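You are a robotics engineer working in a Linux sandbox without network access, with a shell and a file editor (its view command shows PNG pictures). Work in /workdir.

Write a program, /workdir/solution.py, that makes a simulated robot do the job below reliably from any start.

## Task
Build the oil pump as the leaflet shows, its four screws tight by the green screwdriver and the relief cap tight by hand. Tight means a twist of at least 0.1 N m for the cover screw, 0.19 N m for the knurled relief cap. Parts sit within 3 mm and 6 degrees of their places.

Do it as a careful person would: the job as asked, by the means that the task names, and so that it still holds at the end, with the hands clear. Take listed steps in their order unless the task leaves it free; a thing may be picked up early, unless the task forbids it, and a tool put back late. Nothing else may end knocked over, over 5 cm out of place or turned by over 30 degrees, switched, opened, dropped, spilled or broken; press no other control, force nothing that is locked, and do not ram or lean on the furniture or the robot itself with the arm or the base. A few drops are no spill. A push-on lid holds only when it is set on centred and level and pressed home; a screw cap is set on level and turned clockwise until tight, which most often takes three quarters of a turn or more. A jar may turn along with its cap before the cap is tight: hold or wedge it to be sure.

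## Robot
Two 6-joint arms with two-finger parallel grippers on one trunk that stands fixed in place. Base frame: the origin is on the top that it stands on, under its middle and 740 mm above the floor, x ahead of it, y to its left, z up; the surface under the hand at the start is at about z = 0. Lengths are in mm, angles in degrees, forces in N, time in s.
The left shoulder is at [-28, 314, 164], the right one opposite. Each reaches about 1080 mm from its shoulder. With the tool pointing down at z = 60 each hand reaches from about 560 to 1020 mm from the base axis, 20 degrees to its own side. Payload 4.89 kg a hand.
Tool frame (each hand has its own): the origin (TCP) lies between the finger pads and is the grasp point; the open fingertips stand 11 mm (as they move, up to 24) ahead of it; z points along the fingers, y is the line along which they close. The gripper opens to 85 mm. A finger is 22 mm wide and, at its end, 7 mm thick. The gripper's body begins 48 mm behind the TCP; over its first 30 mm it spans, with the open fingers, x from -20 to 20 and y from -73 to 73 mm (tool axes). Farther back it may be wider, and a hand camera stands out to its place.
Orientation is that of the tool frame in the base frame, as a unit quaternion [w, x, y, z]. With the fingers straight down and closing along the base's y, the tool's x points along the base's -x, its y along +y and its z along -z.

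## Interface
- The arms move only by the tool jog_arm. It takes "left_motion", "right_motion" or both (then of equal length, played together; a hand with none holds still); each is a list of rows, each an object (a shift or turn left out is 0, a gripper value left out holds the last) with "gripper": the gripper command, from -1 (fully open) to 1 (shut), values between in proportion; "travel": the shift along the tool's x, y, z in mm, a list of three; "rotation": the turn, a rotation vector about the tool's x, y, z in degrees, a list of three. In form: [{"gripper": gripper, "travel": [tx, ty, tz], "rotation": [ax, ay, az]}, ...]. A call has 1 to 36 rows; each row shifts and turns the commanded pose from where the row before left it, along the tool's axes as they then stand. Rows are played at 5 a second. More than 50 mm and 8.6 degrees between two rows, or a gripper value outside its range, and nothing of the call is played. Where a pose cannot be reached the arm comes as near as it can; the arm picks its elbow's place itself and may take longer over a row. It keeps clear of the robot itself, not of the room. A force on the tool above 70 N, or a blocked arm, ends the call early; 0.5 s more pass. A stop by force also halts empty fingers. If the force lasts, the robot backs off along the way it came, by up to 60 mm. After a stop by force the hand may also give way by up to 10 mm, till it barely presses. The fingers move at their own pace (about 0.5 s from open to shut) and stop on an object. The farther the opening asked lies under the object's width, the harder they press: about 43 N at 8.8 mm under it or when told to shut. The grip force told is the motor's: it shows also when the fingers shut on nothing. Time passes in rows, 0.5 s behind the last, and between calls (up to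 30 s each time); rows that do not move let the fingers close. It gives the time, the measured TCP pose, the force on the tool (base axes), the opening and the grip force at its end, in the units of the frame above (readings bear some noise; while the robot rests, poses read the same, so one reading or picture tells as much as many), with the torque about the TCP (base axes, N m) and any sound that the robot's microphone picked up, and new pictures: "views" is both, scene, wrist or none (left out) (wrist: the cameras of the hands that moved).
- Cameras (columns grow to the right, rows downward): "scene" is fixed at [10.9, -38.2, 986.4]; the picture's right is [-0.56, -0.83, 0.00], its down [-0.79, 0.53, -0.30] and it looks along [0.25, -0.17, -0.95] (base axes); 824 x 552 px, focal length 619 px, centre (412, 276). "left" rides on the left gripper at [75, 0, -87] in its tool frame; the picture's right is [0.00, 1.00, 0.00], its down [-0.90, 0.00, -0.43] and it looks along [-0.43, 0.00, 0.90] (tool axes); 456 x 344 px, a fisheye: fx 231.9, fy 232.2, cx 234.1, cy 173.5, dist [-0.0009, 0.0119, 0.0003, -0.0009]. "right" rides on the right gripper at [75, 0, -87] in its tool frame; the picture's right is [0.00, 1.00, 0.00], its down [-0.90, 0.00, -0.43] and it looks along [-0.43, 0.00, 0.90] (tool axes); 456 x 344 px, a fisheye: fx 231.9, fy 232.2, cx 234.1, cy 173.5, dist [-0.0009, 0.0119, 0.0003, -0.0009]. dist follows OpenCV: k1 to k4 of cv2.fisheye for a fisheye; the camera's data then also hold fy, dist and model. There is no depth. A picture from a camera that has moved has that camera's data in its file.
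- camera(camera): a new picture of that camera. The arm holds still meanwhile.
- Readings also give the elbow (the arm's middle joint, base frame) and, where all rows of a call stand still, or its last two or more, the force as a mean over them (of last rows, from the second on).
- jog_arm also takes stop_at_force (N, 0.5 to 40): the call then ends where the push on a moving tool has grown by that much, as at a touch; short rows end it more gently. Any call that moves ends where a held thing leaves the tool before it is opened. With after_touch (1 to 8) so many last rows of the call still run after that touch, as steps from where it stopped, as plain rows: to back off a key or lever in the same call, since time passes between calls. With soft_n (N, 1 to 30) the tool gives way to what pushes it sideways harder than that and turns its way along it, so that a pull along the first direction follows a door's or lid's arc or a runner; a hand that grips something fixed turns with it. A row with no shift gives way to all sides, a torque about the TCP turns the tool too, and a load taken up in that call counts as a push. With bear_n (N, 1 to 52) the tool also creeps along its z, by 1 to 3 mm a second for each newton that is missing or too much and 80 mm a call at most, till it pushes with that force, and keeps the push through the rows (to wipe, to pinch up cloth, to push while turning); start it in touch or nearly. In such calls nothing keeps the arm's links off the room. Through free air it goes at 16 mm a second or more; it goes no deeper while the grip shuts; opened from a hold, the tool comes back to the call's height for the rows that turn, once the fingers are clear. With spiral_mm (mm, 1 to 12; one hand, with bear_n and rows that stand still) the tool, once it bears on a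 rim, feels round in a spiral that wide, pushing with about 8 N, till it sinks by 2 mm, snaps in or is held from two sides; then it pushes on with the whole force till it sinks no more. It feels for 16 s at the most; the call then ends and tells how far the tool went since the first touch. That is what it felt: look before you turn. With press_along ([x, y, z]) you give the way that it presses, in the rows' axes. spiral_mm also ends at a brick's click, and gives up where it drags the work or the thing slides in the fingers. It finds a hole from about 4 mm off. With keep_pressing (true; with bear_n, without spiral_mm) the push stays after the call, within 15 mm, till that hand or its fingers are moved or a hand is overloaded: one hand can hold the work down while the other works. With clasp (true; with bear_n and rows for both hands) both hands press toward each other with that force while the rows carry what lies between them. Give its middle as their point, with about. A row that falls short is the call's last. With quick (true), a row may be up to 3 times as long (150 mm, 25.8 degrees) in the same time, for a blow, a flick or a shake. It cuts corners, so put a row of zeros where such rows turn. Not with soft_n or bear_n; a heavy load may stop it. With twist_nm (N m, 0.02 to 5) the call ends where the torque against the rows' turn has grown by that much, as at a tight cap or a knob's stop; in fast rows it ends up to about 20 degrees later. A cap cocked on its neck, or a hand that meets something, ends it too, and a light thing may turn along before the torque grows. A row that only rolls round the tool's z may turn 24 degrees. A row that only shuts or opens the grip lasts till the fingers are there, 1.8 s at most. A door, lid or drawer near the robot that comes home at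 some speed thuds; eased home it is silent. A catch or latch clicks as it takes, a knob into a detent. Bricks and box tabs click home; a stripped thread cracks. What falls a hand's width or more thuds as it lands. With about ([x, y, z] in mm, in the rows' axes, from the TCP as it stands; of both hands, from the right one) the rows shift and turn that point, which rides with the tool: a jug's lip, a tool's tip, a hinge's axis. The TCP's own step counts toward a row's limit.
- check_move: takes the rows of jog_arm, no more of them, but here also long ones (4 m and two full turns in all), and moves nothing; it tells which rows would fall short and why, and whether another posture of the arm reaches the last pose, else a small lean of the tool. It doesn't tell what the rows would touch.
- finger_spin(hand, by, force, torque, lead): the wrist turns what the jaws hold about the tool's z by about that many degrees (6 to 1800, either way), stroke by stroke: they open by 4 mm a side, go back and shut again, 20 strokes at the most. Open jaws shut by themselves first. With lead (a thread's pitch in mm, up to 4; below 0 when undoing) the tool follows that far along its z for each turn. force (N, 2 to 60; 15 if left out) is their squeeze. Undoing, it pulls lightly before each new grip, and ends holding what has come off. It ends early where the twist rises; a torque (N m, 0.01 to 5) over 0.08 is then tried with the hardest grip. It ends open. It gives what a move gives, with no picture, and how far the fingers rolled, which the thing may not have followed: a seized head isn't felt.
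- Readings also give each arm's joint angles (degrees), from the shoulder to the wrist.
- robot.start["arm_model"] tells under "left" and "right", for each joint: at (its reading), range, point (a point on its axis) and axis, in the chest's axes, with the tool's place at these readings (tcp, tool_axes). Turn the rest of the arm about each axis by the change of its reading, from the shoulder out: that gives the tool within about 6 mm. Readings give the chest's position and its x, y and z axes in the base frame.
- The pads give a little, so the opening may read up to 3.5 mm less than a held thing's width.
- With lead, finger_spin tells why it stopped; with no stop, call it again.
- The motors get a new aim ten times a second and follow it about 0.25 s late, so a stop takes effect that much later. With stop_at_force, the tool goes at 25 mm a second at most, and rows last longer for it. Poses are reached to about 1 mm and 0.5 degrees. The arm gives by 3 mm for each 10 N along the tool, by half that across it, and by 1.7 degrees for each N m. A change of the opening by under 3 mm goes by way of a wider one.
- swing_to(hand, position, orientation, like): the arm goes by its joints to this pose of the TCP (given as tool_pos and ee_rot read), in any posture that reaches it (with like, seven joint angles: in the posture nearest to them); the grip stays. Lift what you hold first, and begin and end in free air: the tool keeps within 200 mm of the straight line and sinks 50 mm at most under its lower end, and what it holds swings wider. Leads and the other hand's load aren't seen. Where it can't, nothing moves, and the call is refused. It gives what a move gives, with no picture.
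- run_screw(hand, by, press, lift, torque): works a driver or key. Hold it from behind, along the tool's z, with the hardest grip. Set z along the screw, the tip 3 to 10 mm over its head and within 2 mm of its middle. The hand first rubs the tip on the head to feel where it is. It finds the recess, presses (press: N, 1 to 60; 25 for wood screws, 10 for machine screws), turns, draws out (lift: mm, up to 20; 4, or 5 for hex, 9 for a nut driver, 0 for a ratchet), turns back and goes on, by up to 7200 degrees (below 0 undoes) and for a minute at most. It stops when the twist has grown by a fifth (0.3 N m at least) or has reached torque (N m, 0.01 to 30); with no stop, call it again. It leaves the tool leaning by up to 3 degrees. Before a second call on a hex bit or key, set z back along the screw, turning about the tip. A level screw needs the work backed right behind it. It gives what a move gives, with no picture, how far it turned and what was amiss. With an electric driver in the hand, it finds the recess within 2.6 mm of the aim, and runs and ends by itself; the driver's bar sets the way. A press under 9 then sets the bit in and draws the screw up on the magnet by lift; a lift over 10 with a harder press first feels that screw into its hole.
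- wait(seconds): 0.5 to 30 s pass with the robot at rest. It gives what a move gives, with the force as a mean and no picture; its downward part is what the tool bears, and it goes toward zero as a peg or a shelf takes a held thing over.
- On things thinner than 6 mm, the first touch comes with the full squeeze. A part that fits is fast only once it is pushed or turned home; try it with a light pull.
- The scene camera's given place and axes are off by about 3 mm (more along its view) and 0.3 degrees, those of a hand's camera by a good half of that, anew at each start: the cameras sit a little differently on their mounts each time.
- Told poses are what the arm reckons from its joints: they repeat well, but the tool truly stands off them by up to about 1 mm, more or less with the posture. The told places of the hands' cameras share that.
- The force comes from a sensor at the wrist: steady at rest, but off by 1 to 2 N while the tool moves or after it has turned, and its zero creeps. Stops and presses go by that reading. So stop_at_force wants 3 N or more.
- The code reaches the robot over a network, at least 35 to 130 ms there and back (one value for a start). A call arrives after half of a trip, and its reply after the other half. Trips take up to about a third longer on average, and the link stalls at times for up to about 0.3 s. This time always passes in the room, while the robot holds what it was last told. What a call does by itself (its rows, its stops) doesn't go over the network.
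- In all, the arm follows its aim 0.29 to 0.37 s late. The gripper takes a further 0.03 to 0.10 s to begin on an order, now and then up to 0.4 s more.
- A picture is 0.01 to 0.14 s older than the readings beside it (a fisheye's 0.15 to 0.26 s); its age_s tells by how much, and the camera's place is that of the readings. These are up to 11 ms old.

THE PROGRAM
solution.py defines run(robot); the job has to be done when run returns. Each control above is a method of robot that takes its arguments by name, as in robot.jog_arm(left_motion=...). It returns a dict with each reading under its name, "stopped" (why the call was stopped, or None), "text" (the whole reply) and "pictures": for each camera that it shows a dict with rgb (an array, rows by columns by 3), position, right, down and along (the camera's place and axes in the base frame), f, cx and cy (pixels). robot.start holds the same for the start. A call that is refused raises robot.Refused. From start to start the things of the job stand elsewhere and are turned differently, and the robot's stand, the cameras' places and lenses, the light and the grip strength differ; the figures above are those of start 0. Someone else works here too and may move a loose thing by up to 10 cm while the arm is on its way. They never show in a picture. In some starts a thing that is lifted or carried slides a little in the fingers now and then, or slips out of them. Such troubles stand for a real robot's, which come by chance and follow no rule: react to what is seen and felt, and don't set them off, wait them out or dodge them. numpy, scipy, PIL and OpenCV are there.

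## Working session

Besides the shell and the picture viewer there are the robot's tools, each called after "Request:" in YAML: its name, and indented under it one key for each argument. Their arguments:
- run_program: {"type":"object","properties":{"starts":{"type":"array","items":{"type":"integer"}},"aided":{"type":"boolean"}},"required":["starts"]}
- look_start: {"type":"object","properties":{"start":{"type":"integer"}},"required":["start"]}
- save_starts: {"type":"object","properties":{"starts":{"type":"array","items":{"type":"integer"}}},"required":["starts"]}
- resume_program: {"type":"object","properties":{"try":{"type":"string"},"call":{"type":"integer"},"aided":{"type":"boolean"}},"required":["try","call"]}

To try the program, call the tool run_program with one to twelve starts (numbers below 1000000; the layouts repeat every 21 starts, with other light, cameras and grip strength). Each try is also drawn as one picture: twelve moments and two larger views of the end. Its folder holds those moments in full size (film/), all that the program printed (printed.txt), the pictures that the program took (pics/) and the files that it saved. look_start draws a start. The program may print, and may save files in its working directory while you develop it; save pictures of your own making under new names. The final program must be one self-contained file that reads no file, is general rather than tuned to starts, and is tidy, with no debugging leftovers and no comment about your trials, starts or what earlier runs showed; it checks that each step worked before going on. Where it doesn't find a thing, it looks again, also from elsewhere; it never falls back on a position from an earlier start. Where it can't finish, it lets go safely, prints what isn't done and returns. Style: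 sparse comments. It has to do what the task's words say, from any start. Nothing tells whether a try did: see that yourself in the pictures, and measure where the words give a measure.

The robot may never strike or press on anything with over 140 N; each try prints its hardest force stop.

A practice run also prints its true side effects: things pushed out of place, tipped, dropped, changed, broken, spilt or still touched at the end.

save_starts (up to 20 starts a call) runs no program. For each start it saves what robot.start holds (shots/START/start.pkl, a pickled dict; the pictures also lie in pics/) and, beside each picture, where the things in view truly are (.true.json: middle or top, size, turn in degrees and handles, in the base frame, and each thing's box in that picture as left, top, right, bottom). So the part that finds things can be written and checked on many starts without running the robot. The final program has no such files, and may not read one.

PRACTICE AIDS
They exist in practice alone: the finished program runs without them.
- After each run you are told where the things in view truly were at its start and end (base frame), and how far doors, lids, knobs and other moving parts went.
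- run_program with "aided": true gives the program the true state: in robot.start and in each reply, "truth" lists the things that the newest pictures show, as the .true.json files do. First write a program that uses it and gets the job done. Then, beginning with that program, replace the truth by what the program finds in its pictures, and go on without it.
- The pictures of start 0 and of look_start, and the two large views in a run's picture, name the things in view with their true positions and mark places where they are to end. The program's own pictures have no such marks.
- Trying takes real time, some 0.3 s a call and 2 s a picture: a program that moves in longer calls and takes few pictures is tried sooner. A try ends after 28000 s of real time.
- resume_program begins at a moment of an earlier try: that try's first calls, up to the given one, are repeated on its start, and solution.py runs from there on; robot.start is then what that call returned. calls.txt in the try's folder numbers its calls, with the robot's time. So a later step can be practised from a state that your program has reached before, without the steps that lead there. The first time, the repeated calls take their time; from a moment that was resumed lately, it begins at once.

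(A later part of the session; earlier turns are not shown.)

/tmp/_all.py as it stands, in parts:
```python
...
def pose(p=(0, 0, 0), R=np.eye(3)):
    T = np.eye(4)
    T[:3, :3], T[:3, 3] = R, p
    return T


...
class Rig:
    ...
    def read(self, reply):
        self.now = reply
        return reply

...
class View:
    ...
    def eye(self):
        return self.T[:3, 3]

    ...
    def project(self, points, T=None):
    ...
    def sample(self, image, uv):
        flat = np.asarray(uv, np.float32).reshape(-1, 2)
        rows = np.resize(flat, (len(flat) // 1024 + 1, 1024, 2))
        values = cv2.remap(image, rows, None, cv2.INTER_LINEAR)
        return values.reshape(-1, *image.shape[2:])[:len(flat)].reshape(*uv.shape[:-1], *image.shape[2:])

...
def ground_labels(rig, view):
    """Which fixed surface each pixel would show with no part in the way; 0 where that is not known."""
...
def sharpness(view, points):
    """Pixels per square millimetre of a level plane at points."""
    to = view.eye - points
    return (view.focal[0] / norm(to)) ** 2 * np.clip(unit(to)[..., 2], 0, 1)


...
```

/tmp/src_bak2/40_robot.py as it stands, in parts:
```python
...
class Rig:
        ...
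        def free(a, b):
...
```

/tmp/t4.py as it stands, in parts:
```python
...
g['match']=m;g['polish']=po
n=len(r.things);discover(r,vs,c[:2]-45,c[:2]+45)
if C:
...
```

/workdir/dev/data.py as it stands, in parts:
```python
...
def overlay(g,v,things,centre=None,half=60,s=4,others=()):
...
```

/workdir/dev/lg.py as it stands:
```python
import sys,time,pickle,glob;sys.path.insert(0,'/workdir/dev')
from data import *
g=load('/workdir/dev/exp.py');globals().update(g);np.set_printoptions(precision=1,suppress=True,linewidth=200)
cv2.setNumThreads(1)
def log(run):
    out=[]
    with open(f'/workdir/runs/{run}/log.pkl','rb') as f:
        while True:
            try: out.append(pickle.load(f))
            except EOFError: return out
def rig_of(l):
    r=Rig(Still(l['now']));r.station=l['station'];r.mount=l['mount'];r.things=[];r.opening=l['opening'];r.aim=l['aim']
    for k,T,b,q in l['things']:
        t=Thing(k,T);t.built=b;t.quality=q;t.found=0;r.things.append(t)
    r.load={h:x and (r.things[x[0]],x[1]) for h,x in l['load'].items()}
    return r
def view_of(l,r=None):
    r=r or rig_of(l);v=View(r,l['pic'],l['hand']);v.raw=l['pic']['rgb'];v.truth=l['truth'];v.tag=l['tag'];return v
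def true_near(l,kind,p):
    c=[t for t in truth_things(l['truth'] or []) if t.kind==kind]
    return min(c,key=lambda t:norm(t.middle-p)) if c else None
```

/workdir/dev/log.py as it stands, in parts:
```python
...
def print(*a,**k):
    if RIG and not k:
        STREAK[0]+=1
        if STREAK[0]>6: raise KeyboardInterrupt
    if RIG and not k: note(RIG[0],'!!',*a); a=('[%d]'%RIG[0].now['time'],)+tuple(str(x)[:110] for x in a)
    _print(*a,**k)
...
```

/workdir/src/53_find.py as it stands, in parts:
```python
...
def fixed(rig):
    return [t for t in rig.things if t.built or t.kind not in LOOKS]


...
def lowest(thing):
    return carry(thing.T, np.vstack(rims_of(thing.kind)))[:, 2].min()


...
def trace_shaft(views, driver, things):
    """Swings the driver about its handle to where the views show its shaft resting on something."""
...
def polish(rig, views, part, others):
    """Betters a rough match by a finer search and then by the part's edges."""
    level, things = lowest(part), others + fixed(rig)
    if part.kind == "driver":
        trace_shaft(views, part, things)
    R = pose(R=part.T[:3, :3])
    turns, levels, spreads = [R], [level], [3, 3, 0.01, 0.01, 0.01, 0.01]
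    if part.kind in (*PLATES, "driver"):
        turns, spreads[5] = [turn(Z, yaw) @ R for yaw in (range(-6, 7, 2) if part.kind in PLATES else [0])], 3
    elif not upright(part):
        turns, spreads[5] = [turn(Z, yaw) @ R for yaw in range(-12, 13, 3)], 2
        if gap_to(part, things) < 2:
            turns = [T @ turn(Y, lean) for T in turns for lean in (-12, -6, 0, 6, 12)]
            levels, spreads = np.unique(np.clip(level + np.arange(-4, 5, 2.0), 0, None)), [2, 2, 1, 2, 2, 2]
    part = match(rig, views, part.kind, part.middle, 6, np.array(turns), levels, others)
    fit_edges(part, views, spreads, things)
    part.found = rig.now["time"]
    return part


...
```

```bash
cd /workdir; export OMP_NUM_THREADS=1; grep -n "" runs/029_start14/trace.txt | sed -n '125,215p' | cut -c1-230; cat /tmp/t5.py
```

```text
125:[1007 p82 c527]   sink tool [-20.4 -43.1  91.6] row 14: touch
126:[1009 p82 c529]   proud screw -0.2
127:[1009 p82 c529] DONE screw
128:[1009 p82 c529] TAKE screw [ 194.5 -185.5   20.1] tilt 0 right cost 3.2 w11/27 pitch 11 to [-20.  43.  33.] 0
129:[1017 p83 c534]   there True true-belief [-1.1 -1.2 -0. ] tilt 0
130:[1023 p83 c537]   gap 10.9 off [-0.2  0.  -0.5]
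131:[1031 p84 c542]   hover screw gap 10.9 true-belief [ 0.4 -0.9 -0. ] tilt 1
132:[1031 p84 c542]   station [ 0.4 -0.4 -0. ]
133:[1038 p84 c545]   sink [-19.4  42.1  57.9] row 7: touch
134:[1039 p84 c546]   bear (11,) {} [-19.1  41.7  57.6] 
135:[1048 p84 c547]   bear (11,) {'spiral_mm': 3} [-21.3  40.3  28.5] the right tool went since the first touch: [-2.7, -1.6, -28.8]; row 5: it sank and bears again, or is held from two sides
136:[1049 p84 c548]   sink [-21.4  40.3  32.7] 
137:[1061 p84 c555]   sink tool [-26.4  46.1  92.9] row 13: touch
138:[1063 p84 c557]   proud screw -0.2
139:[1063 p84 c557] DONE screw
140:[1063 p84 c557] TAKE screw [  54.4 -233.1   20.1] tilt 0 right cost 1.1 w11/27 pitch 0 to [ 20. -43.  28.] 0
141:[1070 p85 c562]   there True true-belief [-0.3 -0.6 -0. ] tilt 0
142:[1076 p85 c565]   gap 10.9 off [ 0.1  0.  -0.7]
143:[1082 p86 c570]   hover screw gap 10.9 true-belief [-0.2 -0.5  0.4] tilt 1
144:[1082 p86 c570]   station [ 0.2 -0.3 -0. ]
145:[1093 p86 c573]   sink [ 20.4 -43.6  27.5] row 30: touch
146:[1104 p86 c580]   sink tool [ 19.8 -43.3  91.8] row 13: touch
147:[1106 p86 c582]   proud screw 0.0
148:[1106 p86 c582] DONE screw
149:[1106 p86 c582] TAKE driver [ 134.4 -221.6   14.2] tilt 86 right cost 0.0 w33/50 pitch 90 to False False
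150:[1114 p87 c587]   there True true-belief [-0.  -4.3  0.9] tilt 0
151:[1120 p87 c590]   gap 33.7 off [-0.1  0.  -0.4]
152:[1141 p88 c599]   sighted by left (array([ 0.1,  0. , -4.4]), array([-0. ,  0.4,  0. ])) true-belief [3.8 0.7 0.2] tilt 86
153:[1148 p88 c602]   gap 24.1 off [0.1 0.  0.1]
154:[1153 p88 c605] HANDED to left (array([ 0. ,  0.2, -0. ]), array([ 0.1, -0. ,  0. ])) 24.1
155:[1165 p88 c610]   gap 33.7 off [ 0.5 -0.   0.9]
156:[1170 p88 c613] HANDED to right (array([ 0.1,  0. , -0.9]), array([-0. ,  0.1,  0. ])) 33.7
157:[1173 p89 c617]   sighted by left (array([ 0.2,  0. , -0.6]), array([ 0. ,  0.1, -0. ])) true-belief [ 3.9  0.3 -0.8] tilt 87
158:[1198 p93 c631] GAUGED True (array([ 1. , -0.2,  0.9]), array([-0.3, -0.1,  0. ]))
159:[1204 p93 c632] SCREW [20.  43.  67.5] lean 0.0 [-63.8 -42.4 132.1  89.7  90.   -3.8]
160:[1209 p94 c635]   hover driver gap 33.7 true-belief [ 2.9 -3.2 -2.5] tilt 86
161:[1209 p94 c635]   station [-0.2 -0.3 -0. ]
162:[1214 p94 c637]   sink [19.  42.8 67.8] row 13: touch
163:[1277 p94 c639]   work [19.9 44.3 69.9] lean 0.3 q6 127 gap 33.3 turned: 785.0
164:[1323 p94 c640]   work [18.9 44.9 68.1] lean 0.5 q6 111 gap 32.3 turned: 727.0
165:[1353 p94 c641]   work [19.3 41.  61.3] lean 1.1 q6 -4 gap 32.3 turned: 434.0; stopped: the twist has grown
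166:[1355 p94 c643] TIGHT (20, 43, 0)
167:[1366 p95 c648]   sighted by left (array([ 1.9, -0.2,  0.9]), array([-0.3, -0.5, -0. ])) true-belief [ 3.4  0.7 -1.9] tilt 87
168:[1376 p96 c653] !! setback: stopped on the way: stopped in row 12 (right hand): the held thing left the tool; the commanded pose is now the measured one
169:[1420 p102 c675] searched [ -1.9 286.4 332.4] 130 [('dowel', [93.0, 256.0, 4.0], 89, 0.48), ('dowel', [63.0, 255.0, 6.0], 84, 0.39), ('dowel', [122.0, 259.0, 10.0], 83, 0.44)]
170:[1561 p130 c760] survey [ 250.5 -587.2   -0.1] extra {} missing {} real 2026
171:[1561 p130 c760] TAKE driver [144.1 264.2  14.3] tilt 86 right cost 0.0 w33/50 pitch 90 to False False
172:[1599 p131 c767]   there True true-belief [-2.8 -0.8  0.9] tilt 22
173:[1606 p131 c770]   gap 34.3 off [0.1 0.  0. ]
174:[1628 p132 c779]   sighted by left (array([ 2.1,  0. , -2. ]), array([-0. , -0.3, -0. ])) true-belief [ 3.  -0.9 -0.8] tilt 87
175:[1636 p132 c782]   gap 26.7 off [-1.2  0.   0.6]
176:[1640 p132 c785] HANDED to left (array([-0. ,  0.6,  1.2]), array([ 0., -0.,  0.])) 26.7
177:[1652 p132 c790]   gap 34.3 off [0.3 0.  0.2]
178:[1656 p132 c793] HANDED to right (array([-0.1, -0. , -0.2]), array([-0. ,  0.1,  0. ])) 34.3
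179:[1660 p133 c797]   sighted by left (array([-0.7,  0. , -0.3]), array([ 0. ,  0.2, -0. ])) true-belief [ 3.6 -1.  -1.9] tilt 87
180:[1685 p137 c811] GAUGED True (array([-0.6, -3.4, -0.1]), array([-1.3,  0.3,  0. ]))
181:[1691 p137 c812] SCREW [-20.  -43.   67.5] lean 0.0 [-81.4 -37.5 130.4  92.9  90.   -1.4]
182:[1696 p138 c815]   hover driver gap 34.0 true-belief [-2.1 -3.8 -1.6] tilt 87
183:[1696 p138 c815]   station [-0.4 -0.2 -0. ]
184:[1702 p138 c817]   sink [-19.5 -43.2  67.4] row 13: touch
185:[1766 p138 c819]   work [-17.8 -43.3  67.2] lean 1.1 q6 -28 gap 33.7 turned: 0.0; stopped: the bit has found no recess
186:[1768 p138 c821] !! setback: the screw is not known to be tight: the bit has found no recess
187:[1781 p139 c828]   sighted by left (array([ 0.3, -3.4,  0.5]), array([-1.3, -0.3, -0. ])) true-belief [ 3.4 -3.1 -1.7] tilt 87
188:[1806 p143 c842] GAUGED True (array([ 0.7, -1.6,  0. ]), array([-0.6, -0.2, -0. ]))
189:[1812 p143 c843] SCREW [-20.  -43.   67.5] lean 0.0 [-81.  -37.1 130.3  93.2  90.   -1. ]
190:[1817 p144 c846]   hover driver gap 33.7 true-belief [-1.6 -3.7 -2.5] tilt 87
191:[1817 p144 c846]   station [-0.6 -0.2  0. ]
192:[1822 p144 c848]   sink [-22.1 -44.1  69.3] row 11: touch
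193:[1878 p144 c850]   work [-19.3 -44.5  69.4] lean 0.2 q6 126 gap 33.7 turned: 794.0
194:[1928 p144 c851]   work [-19.1 -43.3  66.7] lean 0.3 q6 106 gap 33.3 turned: 908.0
195:[1939 p144 c852]   work [-19.3 -43.6  60.9] lean 0.5 q6 103 gap 33.3 turned: 163.0; stopped: the twist has grown
196:[1941 p144 c854] TIGHT (-20, -43, 2)
197:[1955 p145 c859]   sighted by left (array([ 0.2, -1.6,  0.6]), array([-0.6, -0.3, -0. ])) true-belief [ 3.5 -2.7 -2.2] tilt 86
198:[1980 p149 c873] GAUGED True (array([-0.5, -1.2,  0.5]), array([-0.4,  0.1, -0. ]))
199:[1986 p149 c874] SCREW [-20.   43.   67.5] lean 1.5 [-75.  -48.  132.9  83.5  90.4 -15. ]
200:[1991 p150 c877]   hover driver gap 33.3 true-belief [-0.9 -3.4 -1.6] tilt 88
201:[1991 p150 c877]   station [ 0.3 -0.5 -0. ]
202:[1997 p150 c879]   sink [-19.8  42.2  67.8] row 14: touch
203:[2053 p150 c881]   work [-21.   43.2  69.8] lean 1.9 q6 131 gap 33.3 turned: 643.0
204:[2075 p150 c882]   work [-21.1  42.5  64.9] lean 1.7 q6 124 gap 32.7 turned: 182.0; stopped: the bit has found no recess
205:[2077 p150 c884] !! setback: the screw is not known to be tight: the bit has found no recess
206:[2094 p151 c891]   sighted by left (array([ 0.1, -1.2,  5.1]), array([-0.4, -0.3, -0. ])) true-belief [ 3.  -2.3 -2. ] tilt 87
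207:[2119 p155 c905] GAUGED True (array([ 0.8, -0.5,  4.8]), array([ 0. , -0.2, -0. ]))
208:[2125 p155 c906] SCREW [-20.   43.   67.5] lean 1.5 [-74.7 -47.8 133.5  84.3  90.4 -14.7]
209:[2130 p156 c909]   hover driver gap 32.7 true-belief [-0.5 -4.9 -0.2] tilt 87
210:[2130 p156 c909]   station [ 0.3 -0.4 -0. ]
211:[2136 p156 c911]   sink [-20.4  43.7  62.9] row 17: touch
212:[2180 p156 c913]   work [-20.2  42.5  60.8] lean 1.9 q6 134 gap 32.7 turned: 332.0; stopped: the bit has found no recess
213:[2182 p156 c915] !! setback: the screw is not known to be tight: the bit has found no recess
214:[2198 p157 c922]   sighted by left (array([ 0.6, -0.5, 11.1]), array([ 0. , -0.8, -0. ])) true-belief [ 3.4 -3.5 -1.6] tilt 87
215:[2224 p161 c936] GAUGED False (array([-0.3, -0.3, 10.9]), array([-0.2, -0.4, -0. ]))
"dropped-driver dry runs"
import sys;sys.path.insert(0,'/workdir/dev')
from dry import *
rng=np.random.default_rng(int(sys.argv[1]))
for i in range(int(sys.argv[2])):
    n=int(rng.choice([0,5,8,12,14,16,18,9]))
    def edit(r):
        d=next(t for t in r.things if t.kind=='driver');r.driver_home=d.T
        for s in PUMP:
            t=next((t for t in loose(r) if t.kind==s.kind),None)
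            if t is None: t=Thing(s.kind,pose());r.things.append(t)
            t.T=r.station@shift(s.x,s.y,s.z);t.built=True
        while True:
            p=np.array([280,-280,0])+rng.normal(0,110,3)*[1,1,0] if i else carry(r.station,[-105,220,0])
            d.T=resting(d,pose(p),turn(Z,rng.uniform(0,360))@turn(Y,86.5))
            pts=carry(d.T,d.skin(6))
            if gap_to(d,[t for t in r.things if t is not d])>0 and min(norm((pts-SHOULDER*m)[:,:2]).min() for m in MIRROR.values())>78 and carry(inv(r.station),pts)[:,0].min()>-300: break
        print('driver at',carry(inv(r.station),carry(d.T,153*Z)),carry(d.T,153*Z),int(heading(d.axis)),end=' ')
    dry(n,edit,lambda name:'(20, 43)' in name and 'tighten' in name or 'back' in name)
```

```bash
cd /workdir; export OMP_NUM_THREADS=1; grep -n "" runs/029_start14/trace.txt | sed -n '216,260p' | cut -c1-330; cat > /tmp/a3.py <<'E'
import sys;sys.path.insert(0,'/workdir/dev')
from lg import *
L=log(sys.argv[1]);a,b=int(sys.argv[2]),int(sys.argv[3]);half=int(sys.argv[5]) if len(sys.argv)>5 else 90
tr=[t for l in L[a:b] for t in l['truth'] or [] if sys.argv[4] in t['name']]
print(tr[-1]);P=np.array(tr[-1]['centre'],float)
vs=[view_of(l) for l in L[a:b]]
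ims=[]
for i,v in sorted(enumerate(vs),key=lambda x:-sharpness(x[1],P)):
    w=sharpness(v,P);u=v.project(P);fr=v.sample(v.free.view(np.uint8),u[None])[0]
    if w>0.2 and 0<u[0]<456 and 0<u[1]<344 and len(ims)<8:
        print(i+a,v.hand,v.eye.round(),'%.2f'%w,fr)
        r=rig_of(L[a+i]);lab=ground_labels(r,v)
        v.raw=(v.raw*(0.6+0.4*(lab>0))[...,None]).astype(np.uint8);ims.append(overlay(g,v,[],P,half,180//half))
ims+=[ims[0]*0]*(8-len(ims))
cv2.imwrite('/tmp/o.png',np.vstack([np.hstack(ims[:4]),np.hstack(ims[4:])])[...,::-1])
E
python3 /tmp/a3.py 029_start14 170 210 screwdriver
```

```text
216:[2228 p162 c940]   sighted by left (array([ 0.1, -0.3, 11.4]), array([-0.2, -0.7, -0. ])) true-belief [ 2.9 -2.5 -2.5] tilt 87
217:[2236 p162 c943]   gap 27.7 off [-0.1  0.   0.6]
218:[2241 p162 c946] HANDED to left (array([0. , 0.1, 0. ]), array([-0.2,  0. , -0. ])) 27.7
219:[2250 p162 c951]   gap 33.3 off [-0.2  0.   0.8]
220:[2254 p162 c954] HANDED to right (array([ 0.4,  0. , -0.7]), array([ 0. , -0.2,  0. ])) 33.3
221:[2258 p163 c958]   sighted by left (array([ 0.1,  0. , -0.9]), array([ 0. , -0.1,  0. ])) true-belief [ 3.2 -2.6 -2. ] tilt 86
222:[2283 p167 c972] GAUGED True (array([-0.7,  0.2, -1.6]), array([0.2, 0.5, 0. ]))
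223:[2289 p167 c973] SCREW [-20.   43.   67.5] lean 1.5 [-74.5 -47.9 132.6  83.3  90.4 -14.5]
224:[2294 p168 c976]   hover driver gap 33.3 true-belief [-1.6 -4.2 -1.3] tilt 88
225:[2294 p168 c976]   station [ 0.3 -0.4 -0. ]
226:[2300 p168 c978]   sink [-20.   42.2  62.6] row 18: touch
227:[2337 p168 c980]   work [-22.1  41.   58.7] lean 1.0 q6 58 gap 32.7 turned: 297.0; stopped: the twist has grown
228:[2339 p168 c982] !! setback: the screw is not known to be tight: the twist has grown
229:[2354 p169 c989]   sighted by left (array([2.3, 0.2, 0.9]), array([ 0.2, -1. ,  0. ])) true-belief [ 3.3 -2.3 -2. ] tilt 88
230:[2368 p171 c997] !! setback: stopped on the way: stopped in row 10 (right hand): the held thing left the tool; the commanded pose is now the measured one
231:[2411 p177 c1019] searched [ -1.3 287.9 334.7] 130 [('driver', [-82.0, 226.0, 36.0], 80, 0.29)]
232:[2552 p205 c1104] survey [ 250.5 -587.2   -0.1] extra {'dowel': 1} missing {'driver': 1} real 3186
233:[2552 p205 c1104] !! setback: the driver cannot be reached
234:[2734 p234 c1196] survey [ 250.5 -587.2   -0.1] extra {'dowel': 1} missing {'driver': 1} real 3381
235:[2734 p234 c1196] !! setback: no driver is to be seen
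236:[2891 p260 c1276] survey [ 250.5 -587.2   -0.1] extra {'dowel': 1} missing {'driver': 1} real 3586
237:[2891 p260 c1276] END real 3586
{'name': 'green cross screwdriver', 'centre': [167.0, -362.0, 23.0], 'size': [204.0, 34.0, 31.0], 'yaw': 99.0, 'tilt': 73, 'foot_top_z': [-15.0, 60.0], 'handles': [[175.0, -417.0, 32.0]]}
200 right [ 168. -274.  239.] 0.91 1
173 right [ 179. -235.  225.] 0.80 1
174 right [ 309. -380.  230.] 0.70 1
201 right [ 306. -300.  220.] 0.69 1
175 right [ 236. -508.  211.] 0.66 1
197 right [ 311. -385.  239.] 0.65 0
196 right [ 309. -437.  233.] 0.61 1
202 right [  42. -170.  240.] 0.37 1
```

View /tmp/o.png

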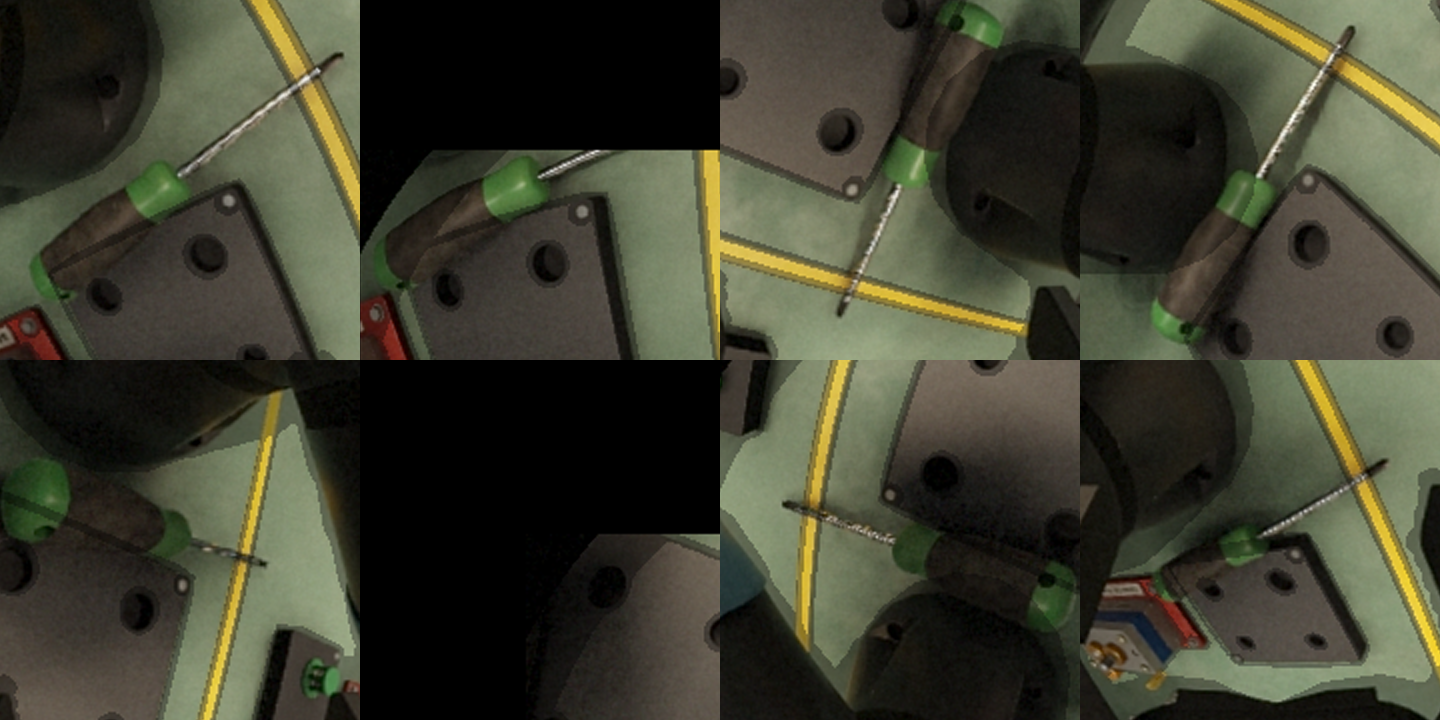

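```bash
cd /workdir; export OMP_NUM_THREADS=1; sed -i 's/c\[:2\]-45,c\[:2\]+45/c[:2]-(110 if "driver" in kind else 45),c[:2]+(110 if "driver" in kind else 45)/' /tmp/t4.py; python3 /tmp/t4.py 029_start14 177 205 driver 2>&1 | grep -v "^   \(dowel\|piston\|idler\|drive \|bush\|screw\|cap\)" | tail -30
```

```text
{'name': 'green cross screwdriver', 'centre': [167.0, -362.0, 23.0], 'size': [204.0, 34.0, 31.0], 'yaw': 99.0, 'tilt': 73, 'foot_top_z': [-15.0, 60.0], 'handles': [[175.0, -417.0, 32.0]]} [-83.4 225.3  23.1]
   driver 4 [0, 16] [-83.4 222.3  30.3] 86 -80 1576 0.27 gap 2.0 low 16.0
POL driver [-86.6 223.9  35.9] 80 -77 856 0.15 gap 10.5 low 16.0
POL idler [-75.6 170.8  20.2] 84 108 1057 0.50 gap -7.3 low 0.1
   driver 5 [0, 16] [-62.4 113.2  14.3] 86 104 2034 0.30 gap -7.5 low 0.0
POL driver [-86.2 216.7  15.2] 88 -81 1782 0.25 gap -7.7 low 0.0
```

```bash
cd /workdir; export OMP_NUM_THREADS=1; python3 - <<'E'
p='src/53_find.py';s=open(p).read()
s=s.replace("""    level, things = lowest(part), others + fixed(rig)
    if part.kind == "driver":
        trace_shaft(views, part, things)
    R = pose(R=part.T[:3, :3])
""","""    things = others + fixed(rig)
    if part.kind == "driver":
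        trace_shaft(views, part, things)
    R, level = pose(R=part.T[:3, :3]), max(lowest(part), 0)
""")
open(p,'w').write(s)
E
for a in "177 205" "171 177" "205 234" "96 102"; do python3 /tmp/t4.py 029_start14 $a driver 2>&1 | grep -v "^   \(dowel\|piston\|idler\|drive \|bush\|screw\|cap\)" | tail -30; done
```

```text
{'name': 'green cross screwdriver', 'centre': [167.0, -362.0, 23.0], 'size': [204.0, 34.0, 31.0], 'yaw': 99.0, 'tilt': 73, 'foot_top_z': [-15.0, 60.0], 'handles': [[175.0, -417.0, 32.0]]} [-83.4 225.3  23.1]
   driver 4 [0, 16] [-83.4 222.3  30.3] 86 -80 1576 0.27 gap 2.0 low 16.0
POL driver [-86.1 224.8  25. ] 80 -78 2671 0.49 gap 1.3 low 5.1
POL idler [-75.6 170.8  20.2] 84 108 1057 0.50 gap -7.3 low 0.1
POL idler [-63.  149.5  23.7] 52 169 386 0.27 gap -7.9 low -0.1
POL idler [-64.  145.8  18.9] 90 -179 375 0.25 gap -7.2 low 0.1
POL idler [-62.7 149.2  23.5] 57 172 377 0.28 gap -7.9 low -0.1
POL idler [-65.7 163.   25.6] 0 154 317 0.21 gap -7.5 low 0.0
{'name': 'green cross screwdriver', 'centre': [167.0, -362.0, 23.0], 'size': [204.0, 34.0, 31.0], 'yaw': 98.0, 'tilt': 72, 'foot_top_z': [-15.0, 60.0], 'handles': [[175.0, -417.0, 32.0]]} [-83.4 225.3  23.1]
POL idler [-66.4 144.5  23.7] 52 172 297 0.27 gap -7.8 low -0.0
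POL idler [-66.5 143.2  23.6] 58 -176 334 0.30 gap -7.5 low 0.0
POL idler [-64.2 142.1  25.6] 0 85 285 0.25 gap -7.5 low 0.0
POL idler [-55.9 143.9  18.2] 120 3 282 0.24 gap -8.0 low 0.0
{'name': 'green cross screwdriver', 'centre': [167.0, -362.0, 23.0], 'size': [204.0, 34.0, 31.0], 'yaw': 99.0, 'tilt': 73, 'foot_top_z': [-15.0, 60.0], 'handles': [[175.0, -417.0, 32.0]]} [-83.4 225.3  23.1]
   driver 5 [0, 16] [-89.9 228.9  14.3] 86 -80 2683 0.30 gap -6.5 low 0.0
POL driver [-85.9 226.4  16.1] 88 -80 2303 0.29 gap -7.8 low 0.9
   driver 5 [0, 16] [-60.4 117.7  14.3] 86 104 1908 0.25 gap -8.0 low 0.0
{'name': 'green cross screwdriver', 'centre': [392.0, -324.0, 15.0], 'size': [204.0, 34.0, 31.0], 'yaw': -177.0, 'tilt': 22, 'foot_top_z': [-6.0, 36.0], 'handles': [[448.0, -321.0, 15.0]]} [141.6 263.2  15.1]
   driver 4 [0] [244.5 260.6  14.3] 86 176 845 0.25 gap 37.6 low 0.0
POL driver [142.  265.   16.1] 88 3 1445 0.38 gap 10.0 low 0.9
```

```bash
cd /workdir; export OMP_NUM_THREADS=1; cat /tmp/t3.py; grep -l "left the tool" runs/02[2-9]*/trace.txt; grep -n "searched.*driver\|survey.*driver" runs/02[2-9]*/trace.txt | cut -c1-220; cat dev/exp.py | head -5; grep -n "def truth_things" -A22 dev/exp.py
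```

```text
import sys;sys.path.insert(0,'/workdir/dev')
from lg import *
def test(L,sel):
    r=rig_of(L[sel[-1]]);ls=[L[i] for i in sel]
    nxt=rig_of(L[min(sel[-1]+1,len(L)-1)]);r.station=nxt.station;r.mount=nxt.mount;r.things=[t for t in fixed(nxt) if not t.built]+[t for t in r.things if t.built]
    vs=[view_of(l) for l in ls]
    for v in vs: v.T=v.told@r.mount[v.hand]
    om=g['missing'];g['missing']=lambda *a:False
    t0=time.time();discover(r,vs,*(MAT_CORNERS+r.station[:2,3]));g['missing']=om
    C=collections.Counter(t.kind for t in r.things if t.kind in COUNTS)
    print('  extra',dict(C-collections.Counter(COUNTS)),'missing',dict(collections.Counter(COUNTS)-C),'%.0fs'%(time.time()-t0))
    tr=[t for l in ls for t in truth_things(l['truth'] or [])]
    for t in loose(r):
        d=min([norm(t.middle-u.middle) for u in tr if u.kind==t.kind],default=999)
        if d>5: print('   WRONG',t.kind,carry(inv(r.station),t.middle),int(angle(t.axis,Z)),'%.2f'%t.quality,int(d))
    out=[]
    for seed,area in seeds(r,vs,*(MAT_CORNERS+r.station[:2,3]),loose(r)):
        near=best_views(vs,seed)
        for kind in('dowel','piston'):
            if len(near)>2:
                p=match(r,near,kind,seed,9,pose()[None],support_levels(r,seed,0)[-1:],loose(r))
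                if p.quality>-0.45: out.append((kind,carry(inv(r.station),p.middle).round().tolist(),round(float(p.quality),2),round(float(gap_to(p,r.things)),1),int(area)))
    print('   faint',out,flush=True)
for run in sys.argv[1:]:
    L=log(run);groups=[]
    for i,l in enumerate(L):
        if 'survey' in l['tag']:
            if groups and groups[-1][-1]==i-1: groups[-1].append(i)
            else: groups.append([i])
    for sel in groups[:1]+groups[1:][-1:]:
        print(run,sel[0],len(sel));test(L,sel)
runs/027_start2/trace.txt
runs/027_start8/trace.txt
runs/028_start5/trace.txt
runs/028_start9/trace.txt
runs/029_start10/trace.txt
runs/029_start12/trace.txt
runs/029_start14/trace.txt
runs/029_start5/trace.txt
runs/029_start9/trace.txt
runs/027_start13/trace.txt:225:[2388 p89 c699] searched [ 149.8 -238.1   14.3] 60 [('driver', [152.0, -237.0, 14.0], 86, 0.53)]
runs/027_start3/trace.txt:217:[2185 p91 c707] searched [ 153.6 -248.5   14.5] 60 [('driver', [160.0, -258.0, 15.0], 86, 0.66)]
runs/027_start4/trace.txt:221:[2142 p117 c738] survey [ 300.8 -486.6   -0.7] extra {} missing {'driver': 1} real 3356
runs/027_start4/trace.txt:222:[2323 p147 c831] survey [ 300.8 -486.6   -0.7] extra {} missing {'driver': 1} real 3524
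runs/027_start4/trace.txt:224:[2498 p177 c924] survey [ 300.8 -486.6   -0.7] extra {} missing {'driver': 1} real 3708
runs/027_start4/trace.txt:226:[2682 p207 c1017] survey [ 300.8 -486.6   -0.7] extra {} missing {'driver': 1} real 3897
runs/027_start4/trace.txt:228:[2859 p237 c1110] survey [ 300.8 -486.6   -0.7] extra {} missing {'driver': 1} real 4114
runs/027_start4/trace.txt:230:[3048 p268 c1209] survey [ 300.8 -486.6   -0.7] extra {} missing {'driver': 1} real 4344
runs/027_start4/trace.txt:232:[3229 p298 c1302] survey [ 300.8 -486.6   -0.7] extra {} missing {'driver': 1} real 4581
runs/028_start5/trace.txt:163:[1602 p108 c696] searched [-18.5 184.8 331.2] 130 [('driver', [-203.0, 264.0, 14.0], 86, 0.48)]
runs/029_start0/trace.txt:182:[1801 p102 c704] searched [ 145.6 -225.8   12.9] 62.68779785572309 [('driver', [146.0, -223.0, 15.0], 86, 0.63)]
runs/029_start11/trace.txt:192:[1861 p105 c717] searched [  94.1 -242.8   13. ] 62.68779785572309 [('driver', [98.0, -241.0, 15.0], 86, 0.6)]
runs/029_start12/trace.txt:236:[2322 p147 c935] searched [ 161.7 -244.8   12.5] 62.68779785572309 [('driver', [164.0, -243.0, 14.0], 86, 0.56)]
runs/029_start14/trace.txt:231:[2411 p177 c1019] searched [ -1.3 287.9 334.7] 130 [('driver', [-82.0, 226.0, 36.0], 80, 0.29)]
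runs/029_start14/trace.txt:232:[2552 p205 c1104] survey [ 250.5 -587.2   -0.1] extra {'dowel': 1} missing {'driver': 1} real 3186
runs/029_start14/trace.txt:234:[2734 p234 c1196] survey [ 250.5 -587.2   -0.1] extra {'dowel': 1} missing {'driver': 1} real 3381
runs/029_start14/trace.txt:236:[2891 p260 c1276] survey [ 250.5 -587.2   -0.1] extra {'dowel': 1} missing {'driver': 1} real 3586
runs/029_start15/trace.txt:187:[1866 p107 c720] searched [ 148.5 -217.7   12.6] 62.68779785572309 [('driver', [149.0, -214.0, 15.0], 86, 0.59)]
runs/029_start16/trace.txt:182:[2029 p99 c704] searched [ 149.1 -223.3   12.7] 62.68779785572309 [('driver', [150.0, -223.0, 15.0], 86, 0.6)]
runs/029_start17/trace.txt:197:[1898 p119 c784] searched [ 153.  -238.7   13.5] 62.68779785572309 [('driver', [155.0, -236.0, 15.0], 86, 0.57)]
runs/029_start18/trace.txt:191:[2062 p112 c759] searched [ 129.7 -251.3   11.3] 62.68779785572309 [('driver', [130.0, -249.0, 14.0], 86, 0.59), ('piston', [73.0, -202.0, 7.0], 90, 0.74)]
runs/029_start19/trace.txt:206:[2125 p118 c797] searched [ 165.9 -215.7   11.7] 62.68779785572309 [('driver', [168.0, -215.0, 15.0], 86, 0.54)]
runs/029_start5/trace.txt:223:[2291 p137 c886] searched [ 149.7 -229.5   12.8] 62.68779785572309 [('driver', [152.0, -229.0, 14.0], 86, 0.65)]
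runs/029_start9/trace.txt:130:[928 p72 c502] searched [ 107.  -179.4  145. ] 130 [('driver', [94.0, -235.0, 15.0], 86, 0.63), ('piston', [97.0, -198.0, 12.0], 0, 0.72)]
runs/029_start9/trace.txt:262:[2516 p165 c1032] searched [ 152.7 -198.5   14.2] 62.68779785572309 [('driver', [147.0, -195.0, 15.0], 86, 0.61), ('piston', [102.0, -196.0, 12.0], 0, 0.79)]

import pickle,time,sys
sys.path.insert(0,'/workdir/dev')
NAMES={'dowel pin':'dowel','gear housing':'housing','long-shafted drive gear':'drive','black idler gear':'idler','pump cover':'cover','bronze bush':'bush','relief piston':'piston','relief spring':'spring','cover screw':'screw','knurled relief cap':'cap','green cross screwdriver':'driver'}
def truth_things(tr):
5:def truth_things(tr):
6-    out=[]
7-    for t in tr:
8-        if t['name'] not in NAMES: continue
9-        th=Thing(NAMES[t['name']],pose())
10-        if th.kind=='driver': R=turn(Z,t['yaw']+180)@turn(Y,90)
11-        elif th.kind in('housing','cover'): R=turn(Z,t['yaw']+90)
12-        else: R=turn(Z,t['yaw'])@turn(Y,t['tilt'])
13-        th.T=pose(t['centre'])@R@shift(z=-th.length/2); th.raw=t; out.append(th)
14-    return out
15-def setup(robot,st=None):
16-    r=Rig(robot); th=truth_things(robot.start.get('truth',[]))
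17-    if st is None:
18-        d=max((t for t in th if t.kind=='dowel'),key=lambda t:t.T[1,3]); st=d.T[:2,3]+[40,173]
19-    r.station=shift(*st)
20-    r.things+=th+[Thing(k,r.station) for k in('base','gear rack','pin rack','neighbour')]
21-    r.pics=[]
22-    return r
23-def pic(r,h,tag=''):
24-    o=r.robot.camera(camera=h);p=o['pictures'][h];p['tool']=r.tool(h) if h!='scene' else None;p['gap']=r.gap(h) if h!='scene' else 0;p['truth']=o.get('truth');p['tag']=tag;p['hand']=h
25-    p['q']={k:r.q(k) for k in HANDS};p['tools']={k:r.tool(k) for k in HANDS};p['gaps']={k:r.gap(k) for k in HANDS}
26-    r.pics.append(p);pickle.dump(r.pics,open('pics.pkl','wb'));return p
27-def say(r,h,tag=''):
```

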